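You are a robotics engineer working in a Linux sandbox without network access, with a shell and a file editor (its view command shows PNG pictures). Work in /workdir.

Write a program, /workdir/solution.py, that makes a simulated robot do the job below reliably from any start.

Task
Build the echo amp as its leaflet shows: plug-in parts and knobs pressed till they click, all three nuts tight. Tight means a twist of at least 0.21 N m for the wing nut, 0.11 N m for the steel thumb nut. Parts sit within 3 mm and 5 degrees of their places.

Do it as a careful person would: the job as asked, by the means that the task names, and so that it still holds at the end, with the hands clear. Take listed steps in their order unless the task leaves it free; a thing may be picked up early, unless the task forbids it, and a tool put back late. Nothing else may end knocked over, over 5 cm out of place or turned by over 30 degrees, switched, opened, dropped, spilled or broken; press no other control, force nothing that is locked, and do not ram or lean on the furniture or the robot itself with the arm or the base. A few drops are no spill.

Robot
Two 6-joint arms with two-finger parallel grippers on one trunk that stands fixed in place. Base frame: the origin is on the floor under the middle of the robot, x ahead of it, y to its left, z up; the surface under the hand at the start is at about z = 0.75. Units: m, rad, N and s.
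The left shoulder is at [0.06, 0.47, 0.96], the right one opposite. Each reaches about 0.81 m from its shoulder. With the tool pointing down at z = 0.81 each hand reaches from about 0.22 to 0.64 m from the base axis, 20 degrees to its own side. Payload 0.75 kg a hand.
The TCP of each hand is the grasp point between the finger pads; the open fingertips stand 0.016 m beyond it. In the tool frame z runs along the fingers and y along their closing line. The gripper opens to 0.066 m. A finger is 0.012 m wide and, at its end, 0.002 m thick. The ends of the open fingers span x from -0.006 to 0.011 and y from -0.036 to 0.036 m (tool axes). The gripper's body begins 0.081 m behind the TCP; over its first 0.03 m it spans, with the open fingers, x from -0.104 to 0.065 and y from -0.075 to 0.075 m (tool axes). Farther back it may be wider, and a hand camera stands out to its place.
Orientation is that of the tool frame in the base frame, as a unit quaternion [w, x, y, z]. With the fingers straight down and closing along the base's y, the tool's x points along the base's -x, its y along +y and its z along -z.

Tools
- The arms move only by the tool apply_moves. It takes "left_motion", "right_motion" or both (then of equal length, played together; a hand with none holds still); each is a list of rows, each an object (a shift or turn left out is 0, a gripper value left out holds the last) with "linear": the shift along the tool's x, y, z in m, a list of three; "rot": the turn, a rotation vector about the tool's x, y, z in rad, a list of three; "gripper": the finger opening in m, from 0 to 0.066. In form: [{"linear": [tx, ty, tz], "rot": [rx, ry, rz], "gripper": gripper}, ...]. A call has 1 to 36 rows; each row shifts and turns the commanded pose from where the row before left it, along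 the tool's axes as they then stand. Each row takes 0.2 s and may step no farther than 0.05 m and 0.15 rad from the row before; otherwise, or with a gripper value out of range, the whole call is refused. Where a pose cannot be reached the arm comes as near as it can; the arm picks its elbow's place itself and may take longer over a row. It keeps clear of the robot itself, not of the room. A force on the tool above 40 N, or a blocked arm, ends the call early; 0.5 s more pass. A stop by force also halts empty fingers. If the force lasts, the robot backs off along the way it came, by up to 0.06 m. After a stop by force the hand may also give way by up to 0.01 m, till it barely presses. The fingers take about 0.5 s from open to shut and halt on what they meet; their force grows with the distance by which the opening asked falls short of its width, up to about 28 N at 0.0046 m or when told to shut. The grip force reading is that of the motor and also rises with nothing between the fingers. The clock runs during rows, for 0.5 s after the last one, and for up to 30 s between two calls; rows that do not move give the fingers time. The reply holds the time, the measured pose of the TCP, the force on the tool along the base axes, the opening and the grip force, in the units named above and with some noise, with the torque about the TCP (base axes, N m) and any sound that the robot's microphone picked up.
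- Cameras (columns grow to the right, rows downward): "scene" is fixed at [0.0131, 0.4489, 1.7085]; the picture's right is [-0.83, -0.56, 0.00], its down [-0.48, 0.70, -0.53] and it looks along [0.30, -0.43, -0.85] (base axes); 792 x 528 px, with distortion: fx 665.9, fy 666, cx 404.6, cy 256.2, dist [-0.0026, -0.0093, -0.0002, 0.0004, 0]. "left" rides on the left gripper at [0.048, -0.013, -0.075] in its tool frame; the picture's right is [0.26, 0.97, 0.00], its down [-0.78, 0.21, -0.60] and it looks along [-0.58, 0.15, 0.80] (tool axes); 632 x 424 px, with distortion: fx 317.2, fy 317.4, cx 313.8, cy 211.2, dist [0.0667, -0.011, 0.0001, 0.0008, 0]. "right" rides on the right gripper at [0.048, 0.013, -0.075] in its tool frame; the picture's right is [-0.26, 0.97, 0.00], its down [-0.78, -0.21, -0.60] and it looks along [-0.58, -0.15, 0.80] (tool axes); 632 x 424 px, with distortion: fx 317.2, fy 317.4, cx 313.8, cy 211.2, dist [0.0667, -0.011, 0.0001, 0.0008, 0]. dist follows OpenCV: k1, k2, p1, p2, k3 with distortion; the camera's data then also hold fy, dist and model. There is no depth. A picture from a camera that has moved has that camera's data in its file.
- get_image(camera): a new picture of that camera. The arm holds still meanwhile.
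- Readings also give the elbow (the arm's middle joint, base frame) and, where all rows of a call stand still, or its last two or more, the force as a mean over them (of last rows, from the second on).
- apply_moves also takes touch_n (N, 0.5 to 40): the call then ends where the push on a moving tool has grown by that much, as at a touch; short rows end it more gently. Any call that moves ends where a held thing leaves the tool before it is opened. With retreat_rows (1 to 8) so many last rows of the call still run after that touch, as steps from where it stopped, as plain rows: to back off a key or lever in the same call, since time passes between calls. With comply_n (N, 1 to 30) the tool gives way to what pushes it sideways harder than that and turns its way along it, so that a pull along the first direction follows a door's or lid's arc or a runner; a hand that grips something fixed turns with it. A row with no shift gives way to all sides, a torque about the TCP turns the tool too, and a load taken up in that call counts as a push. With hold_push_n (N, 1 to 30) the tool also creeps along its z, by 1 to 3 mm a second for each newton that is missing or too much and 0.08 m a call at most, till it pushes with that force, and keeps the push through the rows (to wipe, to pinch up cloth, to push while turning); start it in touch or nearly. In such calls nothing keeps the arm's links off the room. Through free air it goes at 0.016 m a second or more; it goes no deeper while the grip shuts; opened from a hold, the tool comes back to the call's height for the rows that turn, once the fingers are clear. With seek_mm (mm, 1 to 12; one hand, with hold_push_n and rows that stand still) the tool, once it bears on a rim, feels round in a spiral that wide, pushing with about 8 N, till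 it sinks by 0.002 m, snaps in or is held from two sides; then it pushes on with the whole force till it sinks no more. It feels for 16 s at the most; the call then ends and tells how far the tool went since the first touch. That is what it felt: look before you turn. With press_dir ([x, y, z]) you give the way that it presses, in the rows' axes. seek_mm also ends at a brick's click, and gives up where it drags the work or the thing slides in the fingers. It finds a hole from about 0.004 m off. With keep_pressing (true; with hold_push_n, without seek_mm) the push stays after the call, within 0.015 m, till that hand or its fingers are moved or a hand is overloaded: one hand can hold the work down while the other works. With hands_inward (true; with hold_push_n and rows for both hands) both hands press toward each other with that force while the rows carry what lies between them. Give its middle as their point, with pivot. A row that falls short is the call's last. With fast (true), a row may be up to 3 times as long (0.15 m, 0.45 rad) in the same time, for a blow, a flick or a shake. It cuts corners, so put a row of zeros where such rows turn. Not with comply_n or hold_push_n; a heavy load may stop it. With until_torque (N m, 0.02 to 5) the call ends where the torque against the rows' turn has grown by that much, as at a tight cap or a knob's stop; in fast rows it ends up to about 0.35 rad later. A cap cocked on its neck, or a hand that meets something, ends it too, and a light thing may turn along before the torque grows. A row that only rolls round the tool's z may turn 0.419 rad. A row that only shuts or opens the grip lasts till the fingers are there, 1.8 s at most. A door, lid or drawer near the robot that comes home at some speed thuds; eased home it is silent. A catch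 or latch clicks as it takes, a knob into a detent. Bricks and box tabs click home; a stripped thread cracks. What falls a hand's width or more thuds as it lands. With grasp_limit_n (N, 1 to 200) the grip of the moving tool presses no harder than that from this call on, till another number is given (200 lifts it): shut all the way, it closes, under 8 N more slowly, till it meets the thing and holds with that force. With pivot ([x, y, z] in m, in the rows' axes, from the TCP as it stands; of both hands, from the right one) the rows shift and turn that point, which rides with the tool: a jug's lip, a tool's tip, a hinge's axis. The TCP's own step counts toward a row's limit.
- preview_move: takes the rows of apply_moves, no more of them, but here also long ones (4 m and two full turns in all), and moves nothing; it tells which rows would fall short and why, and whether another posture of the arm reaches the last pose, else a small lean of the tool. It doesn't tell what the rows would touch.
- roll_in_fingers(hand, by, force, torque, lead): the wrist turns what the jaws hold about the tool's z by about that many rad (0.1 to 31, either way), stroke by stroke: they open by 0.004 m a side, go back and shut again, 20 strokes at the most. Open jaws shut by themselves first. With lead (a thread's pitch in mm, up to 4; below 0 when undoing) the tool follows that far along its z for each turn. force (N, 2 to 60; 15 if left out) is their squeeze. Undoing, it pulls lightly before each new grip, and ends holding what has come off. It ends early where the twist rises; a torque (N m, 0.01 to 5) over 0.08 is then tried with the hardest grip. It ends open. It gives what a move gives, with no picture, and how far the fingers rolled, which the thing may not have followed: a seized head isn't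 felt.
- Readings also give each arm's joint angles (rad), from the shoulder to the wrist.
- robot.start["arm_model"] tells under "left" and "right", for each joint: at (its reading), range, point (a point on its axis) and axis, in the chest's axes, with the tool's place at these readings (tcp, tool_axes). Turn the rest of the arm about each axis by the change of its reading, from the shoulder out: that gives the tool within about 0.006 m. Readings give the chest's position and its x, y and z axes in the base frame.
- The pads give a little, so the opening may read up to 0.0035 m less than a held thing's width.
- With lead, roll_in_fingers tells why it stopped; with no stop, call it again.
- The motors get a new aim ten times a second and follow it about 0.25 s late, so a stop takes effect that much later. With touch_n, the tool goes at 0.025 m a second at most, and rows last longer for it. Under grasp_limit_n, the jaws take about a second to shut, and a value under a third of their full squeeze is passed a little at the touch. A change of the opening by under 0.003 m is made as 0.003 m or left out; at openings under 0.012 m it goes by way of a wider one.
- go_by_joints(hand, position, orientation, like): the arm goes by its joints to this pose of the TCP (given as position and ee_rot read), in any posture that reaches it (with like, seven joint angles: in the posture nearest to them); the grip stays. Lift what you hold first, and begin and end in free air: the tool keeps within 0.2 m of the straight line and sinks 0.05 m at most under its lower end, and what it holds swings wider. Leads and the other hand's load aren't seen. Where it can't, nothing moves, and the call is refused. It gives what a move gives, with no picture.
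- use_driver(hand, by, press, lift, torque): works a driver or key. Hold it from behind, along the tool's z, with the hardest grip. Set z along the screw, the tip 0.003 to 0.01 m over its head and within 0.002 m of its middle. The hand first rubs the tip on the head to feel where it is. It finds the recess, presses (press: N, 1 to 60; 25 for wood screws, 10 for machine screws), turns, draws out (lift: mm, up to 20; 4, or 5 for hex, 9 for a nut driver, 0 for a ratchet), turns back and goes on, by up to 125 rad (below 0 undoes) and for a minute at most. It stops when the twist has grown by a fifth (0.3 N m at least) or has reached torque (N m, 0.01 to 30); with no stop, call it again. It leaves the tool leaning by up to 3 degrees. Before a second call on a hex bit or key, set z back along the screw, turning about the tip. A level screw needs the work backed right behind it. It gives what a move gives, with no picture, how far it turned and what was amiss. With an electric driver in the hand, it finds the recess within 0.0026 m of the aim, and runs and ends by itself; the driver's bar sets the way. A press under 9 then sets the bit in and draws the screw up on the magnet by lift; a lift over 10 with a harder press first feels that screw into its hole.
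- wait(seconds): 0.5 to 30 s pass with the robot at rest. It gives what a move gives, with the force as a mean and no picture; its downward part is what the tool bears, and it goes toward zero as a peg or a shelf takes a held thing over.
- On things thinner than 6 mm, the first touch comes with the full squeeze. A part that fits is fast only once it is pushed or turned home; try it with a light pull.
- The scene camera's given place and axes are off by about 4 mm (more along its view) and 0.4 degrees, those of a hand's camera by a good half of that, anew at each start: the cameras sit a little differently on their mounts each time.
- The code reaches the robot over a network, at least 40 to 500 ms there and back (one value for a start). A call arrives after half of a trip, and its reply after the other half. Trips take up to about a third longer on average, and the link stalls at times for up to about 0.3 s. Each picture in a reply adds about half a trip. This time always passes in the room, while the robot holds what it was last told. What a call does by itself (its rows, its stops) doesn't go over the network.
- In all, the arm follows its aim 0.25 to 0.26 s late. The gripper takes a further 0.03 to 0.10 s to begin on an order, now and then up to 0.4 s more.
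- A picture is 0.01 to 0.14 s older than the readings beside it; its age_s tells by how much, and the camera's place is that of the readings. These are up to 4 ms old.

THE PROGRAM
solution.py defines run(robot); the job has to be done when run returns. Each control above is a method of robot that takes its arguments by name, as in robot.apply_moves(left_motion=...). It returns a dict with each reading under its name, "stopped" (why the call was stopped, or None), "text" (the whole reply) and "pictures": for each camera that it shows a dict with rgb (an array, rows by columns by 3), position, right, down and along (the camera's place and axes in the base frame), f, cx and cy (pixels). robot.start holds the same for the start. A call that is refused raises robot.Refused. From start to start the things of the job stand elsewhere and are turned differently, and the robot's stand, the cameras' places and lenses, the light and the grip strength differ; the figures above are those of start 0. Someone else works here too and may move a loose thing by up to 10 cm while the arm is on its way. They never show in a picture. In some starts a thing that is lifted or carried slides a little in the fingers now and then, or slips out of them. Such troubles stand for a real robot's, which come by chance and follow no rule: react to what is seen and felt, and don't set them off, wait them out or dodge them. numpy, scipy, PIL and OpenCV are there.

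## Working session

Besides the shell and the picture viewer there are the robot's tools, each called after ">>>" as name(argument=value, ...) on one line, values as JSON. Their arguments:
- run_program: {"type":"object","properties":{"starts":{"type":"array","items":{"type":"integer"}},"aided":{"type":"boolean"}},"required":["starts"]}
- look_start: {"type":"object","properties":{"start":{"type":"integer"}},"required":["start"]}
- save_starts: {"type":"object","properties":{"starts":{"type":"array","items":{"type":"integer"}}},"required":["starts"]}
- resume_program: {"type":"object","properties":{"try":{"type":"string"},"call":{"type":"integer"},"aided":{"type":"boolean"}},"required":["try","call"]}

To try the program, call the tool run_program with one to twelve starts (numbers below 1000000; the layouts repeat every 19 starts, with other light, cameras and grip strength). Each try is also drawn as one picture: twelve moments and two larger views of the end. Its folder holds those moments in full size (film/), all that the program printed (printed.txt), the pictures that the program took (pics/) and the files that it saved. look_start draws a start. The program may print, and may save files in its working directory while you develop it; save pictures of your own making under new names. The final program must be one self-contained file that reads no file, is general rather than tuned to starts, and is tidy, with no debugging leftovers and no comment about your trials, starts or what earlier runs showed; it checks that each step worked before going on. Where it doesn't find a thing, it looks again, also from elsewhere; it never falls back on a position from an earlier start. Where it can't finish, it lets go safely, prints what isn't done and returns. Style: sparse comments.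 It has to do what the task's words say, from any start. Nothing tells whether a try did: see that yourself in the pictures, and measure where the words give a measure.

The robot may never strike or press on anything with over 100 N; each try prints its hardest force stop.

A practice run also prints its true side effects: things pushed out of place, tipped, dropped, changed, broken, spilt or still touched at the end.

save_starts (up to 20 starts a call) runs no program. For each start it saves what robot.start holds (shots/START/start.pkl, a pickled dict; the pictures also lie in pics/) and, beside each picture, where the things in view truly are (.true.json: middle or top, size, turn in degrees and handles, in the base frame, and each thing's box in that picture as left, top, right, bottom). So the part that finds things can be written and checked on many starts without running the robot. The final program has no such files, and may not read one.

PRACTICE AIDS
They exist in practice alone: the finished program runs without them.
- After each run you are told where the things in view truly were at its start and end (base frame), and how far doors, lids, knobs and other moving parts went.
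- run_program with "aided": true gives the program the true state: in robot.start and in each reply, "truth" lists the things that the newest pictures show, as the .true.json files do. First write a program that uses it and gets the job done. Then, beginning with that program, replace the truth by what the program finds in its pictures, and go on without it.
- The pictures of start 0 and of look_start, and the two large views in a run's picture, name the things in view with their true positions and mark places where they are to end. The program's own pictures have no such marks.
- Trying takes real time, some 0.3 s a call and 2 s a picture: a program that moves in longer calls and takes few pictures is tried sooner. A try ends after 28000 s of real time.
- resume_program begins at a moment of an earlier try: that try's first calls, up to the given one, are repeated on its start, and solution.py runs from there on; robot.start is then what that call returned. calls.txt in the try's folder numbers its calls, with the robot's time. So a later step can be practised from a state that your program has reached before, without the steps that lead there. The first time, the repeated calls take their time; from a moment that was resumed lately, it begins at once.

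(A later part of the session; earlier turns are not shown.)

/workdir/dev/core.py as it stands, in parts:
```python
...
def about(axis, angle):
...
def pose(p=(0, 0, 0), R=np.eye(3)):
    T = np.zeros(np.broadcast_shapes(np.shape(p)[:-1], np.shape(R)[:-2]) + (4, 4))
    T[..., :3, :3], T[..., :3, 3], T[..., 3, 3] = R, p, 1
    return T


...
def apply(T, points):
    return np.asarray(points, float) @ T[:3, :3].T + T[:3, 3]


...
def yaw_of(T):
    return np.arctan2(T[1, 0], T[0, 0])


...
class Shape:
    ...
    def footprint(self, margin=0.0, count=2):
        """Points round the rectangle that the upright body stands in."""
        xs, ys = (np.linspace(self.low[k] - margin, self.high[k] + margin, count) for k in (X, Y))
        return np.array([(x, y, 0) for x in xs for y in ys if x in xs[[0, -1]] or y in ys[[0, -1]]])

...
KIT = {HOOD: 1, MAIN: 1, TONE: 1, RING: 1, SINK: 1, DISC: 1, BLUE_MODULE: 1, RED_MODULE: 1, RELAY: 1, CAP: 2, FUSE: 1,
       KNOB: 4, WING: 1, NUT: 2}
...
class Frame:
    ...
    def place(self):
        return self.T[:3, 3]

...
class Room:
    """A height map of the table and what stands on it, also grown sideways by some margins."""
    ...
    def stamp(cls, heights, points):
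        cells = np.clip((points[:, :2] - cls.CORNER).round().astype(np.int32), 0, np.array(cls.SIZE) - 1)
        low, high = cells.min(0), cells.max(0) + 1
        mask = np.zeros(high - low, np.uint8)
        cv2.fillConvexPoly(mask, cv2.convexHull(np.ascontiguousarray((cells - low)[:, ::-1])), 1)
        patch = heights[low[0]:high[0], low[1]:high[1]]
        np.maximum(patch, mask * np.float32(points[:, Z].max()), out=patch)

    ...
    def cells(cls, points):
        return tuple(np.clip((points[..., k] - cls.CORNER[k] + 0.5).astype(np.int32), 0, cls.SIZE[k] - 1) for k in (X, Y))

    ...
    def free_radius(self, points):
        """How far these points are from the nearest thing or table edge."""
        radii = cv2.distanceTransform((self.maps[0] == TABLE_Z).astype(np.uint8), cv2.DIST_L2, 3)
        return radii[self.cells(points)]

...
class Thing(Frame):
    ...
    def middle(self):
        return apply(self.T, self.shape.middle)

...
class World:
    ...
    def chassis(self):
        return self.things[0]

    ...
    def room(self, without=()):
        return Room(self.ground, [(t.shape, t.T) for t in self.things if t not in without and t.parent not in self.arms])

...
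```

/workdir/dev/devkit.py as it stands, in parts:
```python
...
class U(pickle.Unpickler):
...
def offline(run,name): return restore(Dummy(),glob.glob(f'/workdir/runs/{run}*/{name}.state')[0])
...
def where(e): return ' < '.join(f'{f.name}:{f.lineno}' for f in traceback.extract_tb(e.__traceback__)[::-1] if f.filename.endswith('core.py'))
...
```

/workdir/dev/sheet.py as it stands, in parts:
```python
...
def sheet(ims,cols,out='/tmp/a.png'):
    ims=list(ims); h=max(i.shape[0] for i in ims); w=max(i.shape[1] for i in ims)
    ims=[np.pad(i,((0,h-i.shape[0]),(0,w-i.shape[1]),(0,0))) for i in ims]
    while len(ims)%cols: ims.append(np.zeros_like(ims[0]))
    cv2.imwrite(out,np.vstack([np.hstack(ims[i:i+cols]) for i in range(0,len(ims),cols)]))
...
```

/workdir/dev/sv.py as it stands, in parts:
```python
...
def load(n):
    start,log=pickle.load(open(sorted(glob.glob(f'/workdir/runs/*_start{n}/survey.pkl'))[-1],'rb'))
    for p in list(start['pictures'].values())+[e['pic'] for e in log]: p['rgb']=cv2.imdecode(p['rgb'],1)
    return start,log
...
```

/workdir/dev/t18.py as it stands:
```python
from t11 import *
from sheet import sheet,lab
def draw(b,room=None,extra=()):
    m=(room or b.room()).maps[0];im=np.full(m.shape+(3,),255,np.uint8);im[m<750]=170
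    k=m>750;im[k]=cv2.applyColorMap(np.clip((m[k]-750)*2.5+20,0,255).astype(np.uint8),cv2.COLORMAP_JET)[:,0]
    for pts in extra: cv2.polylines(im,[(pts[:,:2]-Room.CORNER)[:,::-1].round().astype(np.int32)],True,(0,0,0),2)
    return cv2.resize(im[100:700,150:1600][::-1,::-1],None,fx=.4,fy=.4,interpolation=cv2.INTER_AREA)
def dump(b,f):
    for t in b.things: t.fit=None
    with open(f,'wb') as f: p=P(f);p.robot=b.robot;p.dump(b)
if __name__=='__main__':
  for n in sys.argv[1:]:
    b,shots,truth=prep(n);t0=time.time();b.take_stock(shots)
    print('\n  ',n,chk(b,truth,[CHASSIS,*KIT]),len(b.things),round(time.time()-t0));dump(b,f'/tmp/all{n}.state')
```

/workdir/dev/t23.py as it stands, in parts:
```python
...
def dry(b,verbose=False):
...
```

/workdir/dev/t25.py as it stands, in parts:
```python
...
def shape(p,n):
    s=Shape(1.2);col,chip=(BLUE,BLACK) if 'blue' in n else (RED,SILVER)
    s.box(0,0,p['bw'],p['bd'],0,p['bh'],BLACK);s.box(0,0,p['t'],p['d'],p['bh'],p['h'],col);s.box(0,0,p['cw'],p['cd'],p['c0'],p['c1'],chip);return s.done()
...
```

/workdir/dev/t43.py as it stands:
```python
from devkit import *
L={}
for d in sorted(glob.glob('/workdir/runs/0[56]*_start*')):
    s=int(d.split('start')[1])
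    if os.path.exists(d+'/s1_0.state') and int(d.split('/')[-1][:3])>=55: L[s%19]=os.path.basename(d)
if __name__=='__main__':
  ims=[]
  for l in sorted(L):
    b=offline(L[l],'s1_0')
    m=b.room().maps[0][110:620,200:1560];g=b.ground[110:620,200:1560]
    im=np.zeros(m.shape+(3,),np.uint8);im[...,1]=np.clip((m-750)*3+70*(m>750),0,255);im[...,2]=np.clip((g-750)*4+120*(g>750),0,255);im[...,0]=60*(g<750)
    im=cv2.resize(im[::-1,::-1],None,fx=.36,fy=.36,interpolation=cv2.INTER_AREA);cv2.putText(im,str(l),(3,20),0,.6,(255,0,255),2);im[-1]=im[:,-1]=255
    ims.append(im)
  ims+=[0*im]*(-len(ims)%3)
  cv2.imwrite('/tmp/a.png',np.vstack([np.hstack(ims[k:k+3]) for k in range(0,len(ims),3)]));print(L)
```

```bash
cd /workdir/dev; cat > t44.py <<'E'
# synthetic layouts, dry runs: t44.py from to
from t23 import *
from t43 import L
import copy,contextlib
def table(b):
    g=b.ground;xs=np.arange(g.shape[0])+100;ys=np.arange(g.shape[1])-900
    yl=ys[(g[400]>=750)&(ys<760)].max();x=xs[(g[:,1000]>=750)&(xs>160)].min()
    return np.array([50*(x>255),50*round((yl-500)/50),0.])
def donors():
    if os.path.exists('/tmp/donors.pkl'): return pickle.load(open('/tmp/donors.pkl','rb'))
    D={}
    for l in L:
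        b=offline(L[l],'s1_0');o=table(b)
        for t in b.things: D.setdefault(t.kind.name,[]).append(t.middle-o)
    pickle.dump(D,open('/tmp/donors.pkl','wb'));return D
def box(T,x0,x1,y0,y1,z): return apply(T,np.array([(x,y,0) for x in(x0,x1) for y in(y0,y1)]))*(1,1,0)+z*UP
def make(seed):
  r=np.random.default_rng(seed);D=donors();U=r.uniform
  while 1:
    l=r.choice([k for k in L if k not in(11,7)]);b=offline(L[l],'s1_0');o=table(b);g=b.ground
    x0,y0=(o[:2]-Room.CORNER).astype(int);g[x0+252:x0+550,y0-400:y0+490]=750
    Room.stamp(g,box(pose(o+(433,-198,0)),-11,11,-46,46,760))
    things=b.things;b.things=[]
    def free(pts,c): return b.room().free_radius(pts).min()>c
    def put(t,T,c):
        t.local=T
        ok=free(apply(T,t.shape.points[::2]),c)
        if ok: b.things.append(t)
        return ok
    get=lambda k:[t for t in things if t.kind is k][0]
    at=lambda x,y,z,yaw:pose(o+(x,y,z),about(Z,yaw*DEG))
    for _ in range(200):
        T=at(U(487,532),U(-217,-164),761,-90+r.normal(0,6));g0=g.copy();Room.stamp(g0,box(pose(o+(433,-198,0)),-11,11,-46,46,760))
        if put(get(MAIN),T,8): break
    Room.stamp(g,apply(T,MAIN.shape.footprint(-6)));Room.stamp(g,box(T,-50,50,-20,20,761))
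    ok=False
    for _ in range(200):
        T=at(U(288,388),U(-186,-55 if r.random()<.3 else -120),754,U(70,112))
        if free(apply(T,np.array([(x,y,0) for x in np.linspace(-108,22,14) for y in(-18,0,18)])),3): ok=True;break
    if not ok: continue
    Room.stamp(g,box(T,-108,22,-18,18,758));get(BLUE_MODULE).local=T;get(RED_MODULE).local=T@pose((-45,0,0));b.things+=[get(BLUE_MODULE),get(RED_MODULE)]
    u=r.random();yaw=-90 if u<.6 else 90 if u<.75 else 180 if u<.88 else 0
    if not any(put(get(CHASSIS),at(U(422,487) if abs(yaw)==90 else U(366,445),U(0,70),750,yaw+r.normal(0,7)),10) for _ in range(100)): continue
    if not any(put(get(HOOD),at(U(435,495),U(230,330 if r.random()<.8 else 365),750,r.choice([-90,-90,90])+r.normal(0,5)),12) for _ in range(100)): continue
    rest=[t for t in things if t not in b.things];rest.sort(key=lambda t:-t.shape.radius);room=b.room()
    for t in rest:
        R=t.T[:3,:3].copy();z=t.middle[Z];fr=cv2.distanceTransform((room.maps[0]==750).astype(np.uint8),cv2.DIST_L2,3)
        if t.kind is TONE: R=np.eye(3);z=750+t.shape.middle[Z]
        for k in range(600):
            m=D[t.kind.name][r.integers(len(D[t.kind.name]))]+o+r.normal(0,20,3);m[Z]=z;m[X]=np.clip(m[X],o[X]+270,o[X]+632)
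            Q=about(Z,U(0,7))@R;T=pose(m-Q@t.shape.middle,Q)
            if fr[room.cells(apply(T,t.shape.points))].min()>(8 if t.kind is TONE else 14): break
        t.local=T;b.things.append(t)
        for h in t.shape.hulls: Room.stamp(room.maps[0],apply(T,h))
    b.things.sort(key=lambda t:t.kind is not CHASSIS)
    for t in b.things: t.top_known=True
    return b
if __name__=='__main__':
    seeds=range(int(sys.argv[1]),int(sys.argv[2])) if len(sys.argv)==3 else [int(s) for s in sys.argv[2:]]
    for s in seeds:
        b=make(s);print('seed',s,b.chassis.place.round(),round(yaw_of(b.chassis.T)/DEG),flush=True)
        try: dry(b)
        except Failed as e: print('   FAILED!!! early',e,where(e))
E
cat > t45.py <<'E'
from t44 import *
sheet([lab(draw(make(int(s))),s) for s in sys.argv[1:]],3)
E
time python3 t45.py 0 1 2 3 4 5 6 7 8; time python3 t44.py 0 2
```

```text
seed 0 [483. -43. 750.] -90

   berth [-160.   10.    0.] 7.7 ['clamp disc', 'knob']
   berth [0. 0. 0.] 3.9 []
===== 2 ring transformer
===== 3 clamp disc
===== 4 wing nut
===== 5 tone board
===== 6 main board
===== 7 fuse
===== 8 relay
===== 9 capacitor
===== 10 capacitor
===== 11 heat sink
===== 12 blue module
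===== 13 red module
===== 14 hood
===== 15 thumb nut
===== 16 thumb nut
===== 17 knob
===== 18 knob
===== 19 knob
===== 20 knob
    clam:r0>0 knob:l0>0 haul0.1 |ring l0>0(0) |clam r0>0(0) |wing l0>0(4) |tone r0>0(0) |main r0>0(0) |fuse r0>0 r40>50 r0>0(0) |rela r0>0(0) |capa r0>0 r40>50 r0>0(0) |capa r0>0 r40>50 r0>0(0) |heat r0>0 r40>50 r0>0(0) |blue r0>0(0) |red  r0>0(0) |hood l0>0(0) |thum r40>40 r0>0(1) |thum r0>0(0) |knob l0>0(0) |knob l16>16(2) |knob l0>0(0) |knob l8>8(1)
seed 1 [443. 155. 750.] -93

   berth [-100. -100.    0.] 11.7 ['ring transformer', 'clamp disc', 'capacitor', 'fuse', 'thumb nut']
   berth [-10.   0.   0.] 10.8 []
   berth [0. 0. 0.] 10.0 []
===== 2 ring transformer
===== 3 clamp disc
===== 4 wing nut
===== 5 tone board
===== 6 main board
===== 7 fuse
===== 8 relay
===== 9 capacitor
===== 10 capacitor
===== 11 heat sink
===== 12 blue module
===== 13 red module
===== 14 hood
===== 15 thumb nut
===== 16 thumb nut
===== 17 knob
===== 18 knob
===== 19 knob
===== 20 knob
    ring:l0>0 clam:l0>0 capa:r0>0 fuse:l0>0 thum:r8>8 haul0.0 haul0.0 |ring l0>0(0) |clam l0>0(0) |wing l0>0(0) |tone r8>8(2) |main r0>0(3) |fuse l0>0 l40>50 l0>0(0) |rela r8>8(1) |capa r16>16 r40>50 l0>0(0) |capa r0>0 r40>50 l0>0(0) |heat r48>42 r8>8(1) |blue r0>0(1) |red  r0>0(0) |hood l0>0(0) |thum r24>24 l16>16 l0>0(0) |thum r0>0(0) |knob l0>0(0) |knob l0>0(0) |knob l0>0(0) |knob l16>16(2)
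real	0m2.576s
user	0m2.300s
sys	0m0.453s

real	0m25.533s
user	0m31.308s
sys	0m0.902s
```

View /tmp/a.png

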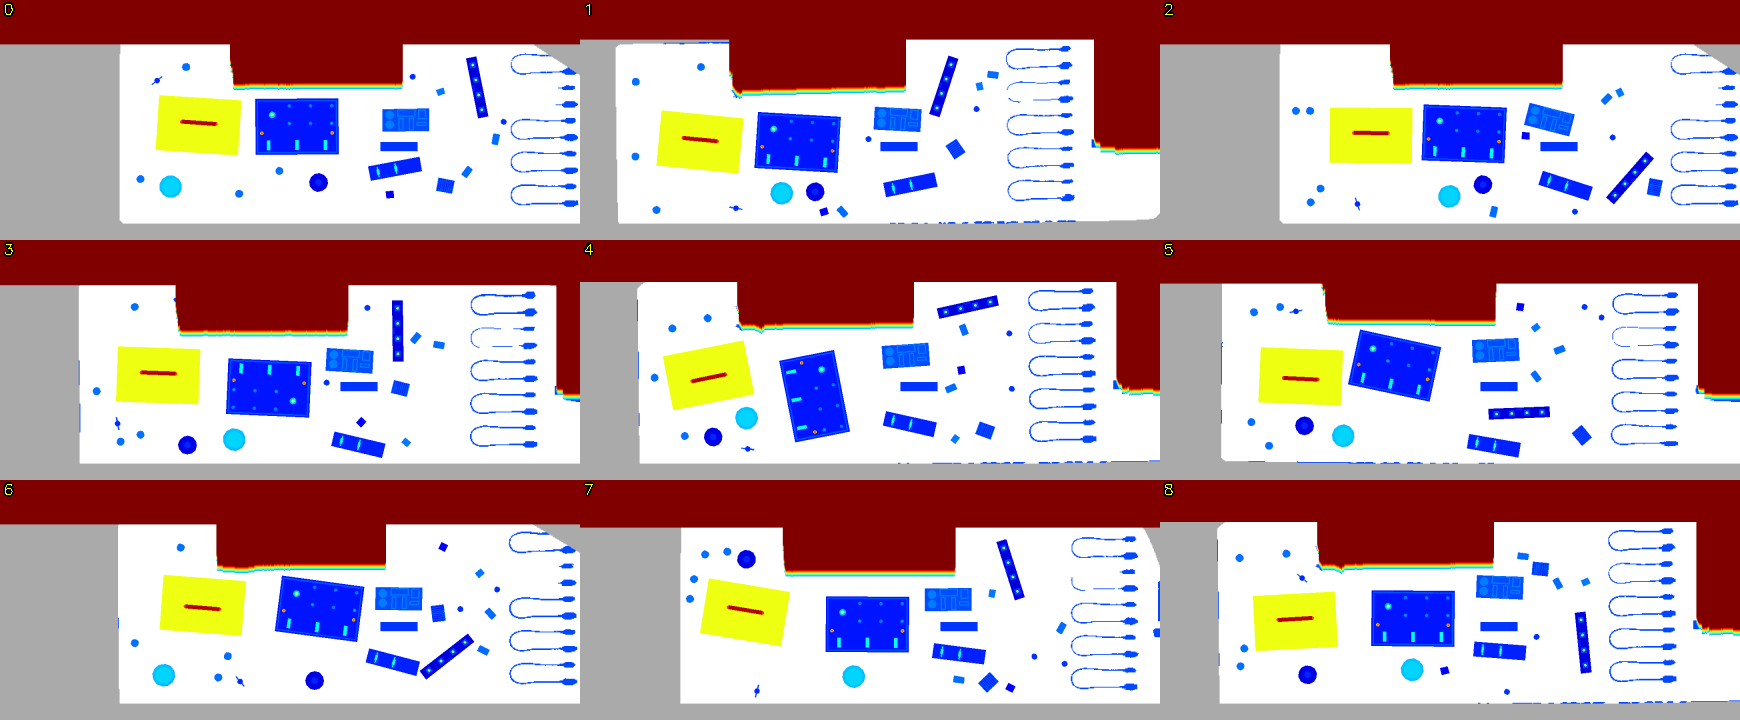

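```bash
cd /workdir/dev; cat > t46.py <<'E'
# compact dry runs: t46.py from to step | t46.py - seeds
from t44 import *
import re
seeds=[int(s) for s in sys.argv[2:]] if sys.argv[1]=='-' else range(*map(int,sys.argv[1:4]))
for s in seeds:
    b=make(s);head=f'{s} {b.chassis.place[:2].round()} {round(yaw_of(b.chassis.T)/DEG)}';o=io.StringIO();t0=time.time()
    with contextlib.redirect_stdout(o):
        try: dry(b)
        except Failed as e: print('|early FAILED!!!',e,where(e)[:60])
    o=o.getvalue();open(f'/tmp/dry{s}.txt','w').write(o)
    be=re.findall(r'berth (.*?\]) (\S+) (\[.*)',o);last=o.strip().split('\n')[-1]
    bad=[p.strip() for p in last.split('|') if 'FAILED' in p or 'haulinf' in p]
    hard=[p.strip() for p in last.split('|')[1:] if any(int(c)>=10 for c in re.findall(r'\((\d+)\)',p))]
    print(head,'berth',be[0][1] if be else '',be[-1][1] if be else '','HOOD'*('hood' in (be[0][2] if be else '')),'BAD '+str(bad) if bad else '','hard '+str(hard) if hard else '',flush=True)
E
export OMP_NUM_THREADS=1 OPENBLAS_NUM_THREADS=1; (python3 t46.py 0 160 2 > /tmp/d0.txt 2>&1 &  python3 t46.py 1 160 2 > /tmp/d1.txt 2>&1; wait); cat /tmp/d0.txt /tmp/d1.txt | grep -E "BAD|hard|Error" | cut -c1-200; cat /tmp/d?.txt | wc -l
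```

```text
AttributeError: 'Thing' object has no attribute 'askew'
AttributeError: 'Thing' object has no attribute 'askew'
65
```

```bash
cd /workdir/dev; sed -i 's/    for t in b.things: t.top_known=True/    for t in b.things: t.top_known=True;t.askew=False/' t44.py; sort -n /tmp/d?.txt | grep -v "^ \|Trace" | awk '{print}' | cut -c1-60 | sort -k7 -n | tail -12
```

```text
AttributeError: 'Thing' object has no attribute 'askew'
7 [439. -19.] -90 berth 6.1 3.0   
0 [483. -43.] -90 berth 7.7 3.9   
8 [453.  67.] -90 berth 8.6 4.3   
6 [477. -99.] -98 berth 8.0 5.9   
9 [450. -66.] -80 berth 9.3 6.1   
2 [465. -61.] -92 berth 12.7 7.5   
5 [485. 113.] -102 berth 10.6 8.0   
10 [459.  53.] -97 berth 12.9 8.7   
1 [443. 155.] -93 berth 11.7 10.0   
4 [409. 113.] -169 berth 14.2 12.6   
3 [429.  27.] 88 berth 15.5 13.2   
```

```bash
cd /workdir/dev; export OMP_NUM_THREADS=1 OPENBLAS_NUM_THREADS=1; (timeout 560 python3 t46.py 50 160 2 > /tmp/d0.txt 2>&1 &  timeout 560 python3 t46.py 51 160 2 > /tmp/d1.txt 2>&1; wait); cat /tmp/d0.txt /tmp/d1.txt | grep -E "BAD|hard|Error" | cut -c1-200; cat /tmp/d?.txt | wc -l
```

```text
56 [491. 150.] -83 berth 19.0 17.3  BAD ['tone FAILED!!!'] hard ['main r48>48 l24>24(11)']
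62 [385. -42.] 179 berth 14.2 11.9  BAD ['hood FAILED!!!'] 
68 [434. 111.] 76 berth 19.1 17.5   hard ['main r16>16 r32>32(15)']
72 [466. -18.] -91 berth 15.5 13.7  BAD ['wing FAILED!!!'] 
74 [477. -14.] 6 berth 18.3 15.9  BAD ['hood FAILED!!!'] 
94 [529.  10.] -88 berth 67.3 64.7   hard ['main r24>24(12)']
112 [519. -47.] -97 berth 11.0 10.5  BAD ['wing hood:l0>0 FAILED!!!'] 
114 [375.  61.] 1 berth 20.4 19.5   hard ['main r24>24(12)']
122 [439. -98.] 1 berth 17.7 16.5  BAD ['hood FAILED!!!'] 
144 [482.  63.] -89 berth 30.9 22.9   hard ['main r8>8 l24>24(12)']
53 [427.  70.] 4 berth 21.0 19.6   hard ['main r24>24(12)']
81 [475.  64.] -80 berth 10.2 8.1  BAD ['wing hood:l0>0 FAILED!!!'] 
83 [461.  84.] -86 berth 29.4 27.1  BAD ['main FAILED!!!'] 
129 [389. -36.] 13 berth 13.1 11.9   hard ['hood l40>40(15)']
100
```

```bash
cd /workdir/dev; for s in 56 62 74 122 72 112 81 83; do echo "== $s"; grep -v "^=====\|^$" /tmp/dry$s.txt | cut -c1-150 | head -n -1; done; python3 t45.py 56 62 74 122 72 112 81 83 94
```

```text
== 56
   berth [-70.  20.   0.] 19.0 []
   berth [0. 0. 0.] 17.3 []
   tone board [ 563. -195.  772.] here
     r g415 w6.0 lean 0 cost 0.0 spare 82 body/tip/shank [78. 17. 48.]
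     r g402 w6.0 lean 0 cost 0.0 spare 82 body/tip/shank [94. 17. 48.]
     r g365 w6.0 lean 0 cost 0.0 spare 50 body/tip/shank [94. 17. 48.]
     r g352 w6.0 lean 0 cost 0.0 spare 49 body/tip/shank [94. 17. 48.]
   site [375. 165. 780.]
     l g352 w6.0 lean 0 cost 0.0 spare 131 body/tip/shank [62. 31. 48.]
     l g315 w6.0 lean 0 cost 0.0 spare 144 body/tip/shank [62. 31. 48.]
== 62
   berth [-20. -50.   0.] 14.2 ['relay']
   berth [0. 0. 0.] 11.9 []
   hood [473. 213. 794.] here
     l g13 w9 lean 0 cost 0.0 spare 103 body/tip/shank [155.  78. 109.]
     l g0 w9 lean 0 cost 0.0 spare 100 body/tip/shank [155.  78. 109.]
     l g2 w9 lean 8 cost 0.2 spare 115 body/tip/shank [145.  77. 107.]
     l g14 w9 lean 8 cost 0.2 spare 119 body/tip/shank [159.  77. 107.]
   site [365. -92. 757.]
     r g15 w9 lean 8 cost 0.2 spare 125 body/tip/shank [95. 40. 69.]
     r g1 w9 lean 8 cost 0.2 spare 129 body/tip/shank [94. 40. 64.]
== 74
   berth [ -80. -110.    0.] 18.3 []
   berth [0. 0. 0.] 15.9 []
   hood [522. 287. 794.] here
     l g13 w9 lean 0 cost 0.0 spare 100 body/tip/shank [155.  78. 109.]
     l g0 w9 lean 0 cost 0.0 spare 102 body/tip/shank [155.  78. 109.]
     l g15 w9 lean 8 cost 0.2 spare 110 body/tip/shank [145.  77. 107.]
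     l g1 w9 lean 8 cost 0.2 spare 113 body/tip/shank [159.  77. 107.]
   site [ 397. -124.  757.]
     r g15 w9 lean 8 cost 0.2 spare 84 body/tip/shank [95. 40. 69.]
     r g1 w9 lean 8 cost 0.2 spare 80 body/tip/shank [94. 40. 64.]
== 122
   berth [-30. -20.   0.] 17.7 []
   berth [0. 0. 0.] 16.5 []
   hood [473. 214. 794.] here
     l g13 w9 lean 0 cost 0.0 spare 110 body/tip/shank [155.  78. 109.]
     l g0 w9 lean 0 cost 0.0 spare 113 body/tip/shank [155.  78. 109.]
     l g2 w9 lean 8 cost 0.2 spare 98 body/tip/shank [145.  77. 107.]
     l g15 w9 lean 8 cost 0.2 spare 125 body/tip/shank [145.  77. 107.]
   site [ 409. -118.  757.]
     r g15 w9 lean 8 cost 0.2 spare 73 body/tip/shank [95. 40. 70.]
     r g1 w9 lean 8 cost 0.2 spare 69 body/tip/shank [94. 40. 64.]
== 72
   berth [-80.  30.   0.] 15.5 []
   berth [0. 0. 0.] 13.7 []
   wing nut [632. 283. 756.] here
     l g28 w32.0 lean 40 cost inf spare 0 body/tip/shank [-33.   0.   5.]
     l g27 w32.0 lean 40 cost inf spare -1 body/tip/shank [-43.   3.   6.]
     l g30 w32.0 lean 48 cost inf spare -5 body/tip/shank [-47.  -0.  -6.]
     l g45 w32.0 lean 50 cost inf spare -7 body/tip/shank [-51.  -0. -16.]
   site [417.  73. 792.]
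     l g18 w32.0 lean 0 cost 0.0 spare 67 body/tip/shank [79. 11. 42.]
     l g18 w32.0 lean 0 cost 0.0 spare 66 body/tip/shank [51. 11. 42.]
== 112
   berth [-150.   50.    0.] 11.0 ['ring transformer']
   berth [0. 0. 0.] 10.5 []
   wing nut [682. 236. 756.] here
     l g47 w32.0 lean 42 cost inf spare 30 body/tip/shank [-7. -0. 10.]
     l g30 w32.0 lean 48 cost inf spare 32 body/tip/shank [-15.  -0.   6.]
     l g45 w32.0 lean 50 cost inf spare 31 body/tip/shank [-19.  -0.   4.]
     l g27 w32.0 lean 40 cost inf spare 29 body/tip/shank [-32.   3.  13.]
   site [406.  61. 792.]
     l g18 w32.0 lean 0 cost 0.0 spare 65 body/tip/shank [80. 11. 42.]
     l g18 w32.0 lean 0 cost 0.0 spare 64 body/tip/shank [51. 11. 42.]
== 81
   berth [-100.  -50.    0.] 10.2 ['fuse', 'thumb nut']
   berth [0. 0. 0.] 8.1 []
   wing nut [682. 311. 756.] here
     l g5 w13.0 lean 24 cost inf spare 38 body/tip/shank [-2.  2. 11.]
     l g85 w13.5 lean 40 cost inf spare 34 body/tip/shank [-4.  0. 20.]
     l g86 w13.5 lean 48 cost inf spare 34 body/tip/shank [-11.   2.  15.]
     l g87 w13.5 lean 48 cost inf spare 35 body/tip/shank [-15.   0.  16.]
   site [394.  80. 792.]
     l g18 w32.0 lean 0 cost 0.0 spare 87 body/tip/shank [80. 11. 42.]
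     l g18 w32.0 lean 0 cost 0.0 spare 86 body/tip/shank [51. 11. 42.]
== 83
   berth [-40.  20.   0.] 29.4 ['ring transformer']
   berth [0. 0. 0.] 27.1 []
   main board [ 489. -134.  764.] here
     r g39 w54.0 lean 0 cost 0.0 spare 65 body/tip/shank [78. 12. 33.]
     r g26 w54.0 lean 0 cost 0.0 spare 68 body/tip/shank [78. 12. 33.]
     r g40 w54.0 lean 8 cost 0.3 spare 49 body/tip/shank [83. 12. 32.]
     r g27 w54.0 lean 8 cost 0.2 spare 78 body/tip/shank [78. 12. 32.]
   site [453.  72. 767.]
     l g65 w11.5 lean 0 cost 0.0 spare 52 body/tip/shank [52. 13. 34.]
     l g52 w11.5 lean 0 cost 0.0 spare 56 body/tip/shank [42. 13. 34.]
```

View /tmp/a.png

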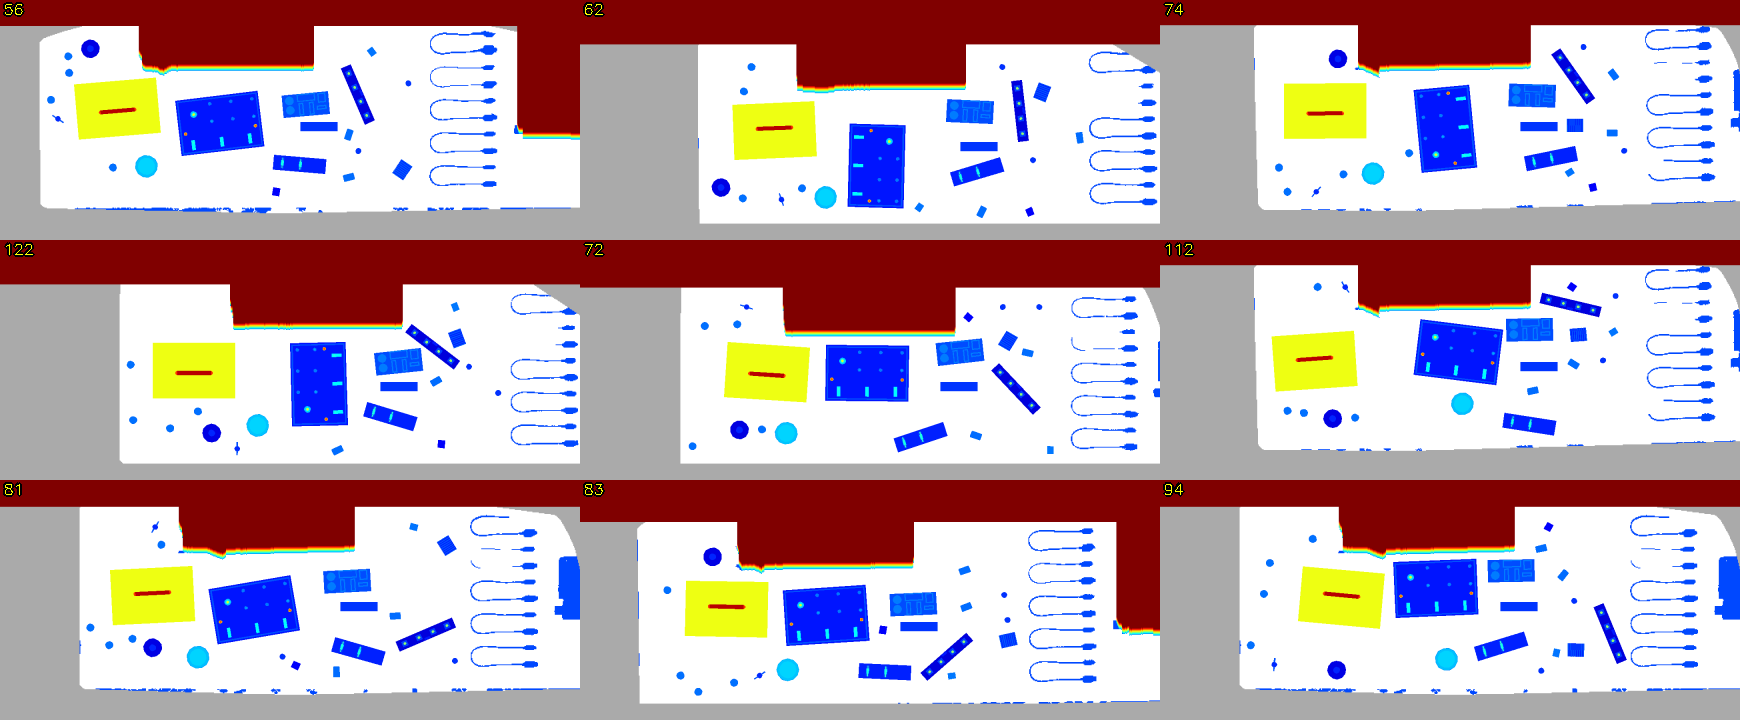

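```bash
cd /workdir/dev; grep -n "def footprint" -A12 src/p1_geom.py; grep -n "def done" -A22 src/p1_geom.py; grep -n "^def placed\|^def shifted" -A8 src/p1_geom.py; python3 -c "
from core import *
for k in KIT: print(k.name,len(k.shape.points),round(k.shape.radius),len(k.tools),end='; ')"
```

```text
213:    def footprint(self, margin=0.0, count=2):
214-        """Points round the rectangle that the upright body stands in."""
215-        xs, ys = (np.linspace(self.low[k] - margin, self.high[k] + margin, count) for k in (X, Y))
216-        return np.array([(x, y, 0) for x in xs for y in ys if x in xs[[0, -1]] or y in ys[[0, -1]]])
217-
218-    def outline(self, eye):
219-        """Edge points and their tangents, with the drums' silhouettes as seen from eye."""
220-        rows = [self.edges]
221-        to_eye = eye[:2] - self.drums[:, :2]
222-        bearing = np.arctan2(to_eye[:, 1], to_eye[:, 0])
223-        half = np.arccos(np.minimum(self.drums[:, 3] / np.maximum(norm(to_eye), 1e-6), 1))
224-        for a in (bearing - half, bearing + half):
225-            points = self.drums[:, :3] + self.drums[:, 3:] * np.c_[np.cos(a), np.sin(a), 0 * a]
200:    def done(self):
201-        planes, drums, colours, low, high = (np.array(a, float) for a in zip(*self.solids))
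202-        self.planes, self.tubes, self.colours = planes, drums, colours
203-        self.centres, self.radii = (low + high) / 2, norm(high - low) / 2
204-        largest = ((high - low) * np.roll(high - low, 1, 1)).sum(1).argmax()
205-        self.colour, self.heart = colours[largest], self.centres[largest]
206-        self.low, self.high = low.min(0), high.max(0)
207-        self.middle, self.radius = (self.low + self.high) / 2, norm(self.high - self.low) / 2
208-        self.edges = np.vstack(self.edges) if self.edges else np.zeros((0, 6))
209-        self.points = self.edges[::len(self.edges) // 150 + 1, :3]
210-        self.drums = np.array(self.drums, float).reshape(-1, 4)
211-        return self
212-
213-    def footprint(self, margin=0.0, count=2):
214-        """Points round the rectangle that the upright body stands in."""
215-        xs, ys = (np.linspace(self.low[k] - margin, self.high[k] + margin, count) for k in (X, Y))
216-        return np.array([(x, y, 0) for x in xs for y in ys if x in xs[[0, -1]] or y in ys[[0, -1]]])
217-
218-    def outline(self, eye):
219-        """Edge points and their tangents, with the drums' silhouettes as seen from eye."""
220-        rows = [self.edges]
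221-        to_eye = eye[:2] - self.drums[:, :2]
222-        bearing = np.arctan2(to_eye[:, 1], to_eye[:, 0])
89:def placed(poses, points):
90-    """The points as each of the poses puts them."""
91-    return points @ np.swapaxes(poses[:, :3, :3], 1, 2) + poses[:, None, :3, 3]
92-
93-
94:def shifted(T, shift):
95-    return pose(T[..., :3, 3] + shift, T[..., :3, :3])
96-
97-
98-def raised(T, height):
99-    return shifted(T, height * UP)
100-
101-
102-def nudged(T, twist):
hood 135 131 26; main board 141 64 130; tone board 136 80 452; ring transformer 131 42 44; heat sink 145 27 132; clamp disc 89 33 13; blue module 132 20 62; red module 132 20 62; relay 84 15 114; capacitor 113 17 94; fuse 76 13 132; knob 140 16 44; wing nut 115 18 114; thumb nut 87 11 44; 
```

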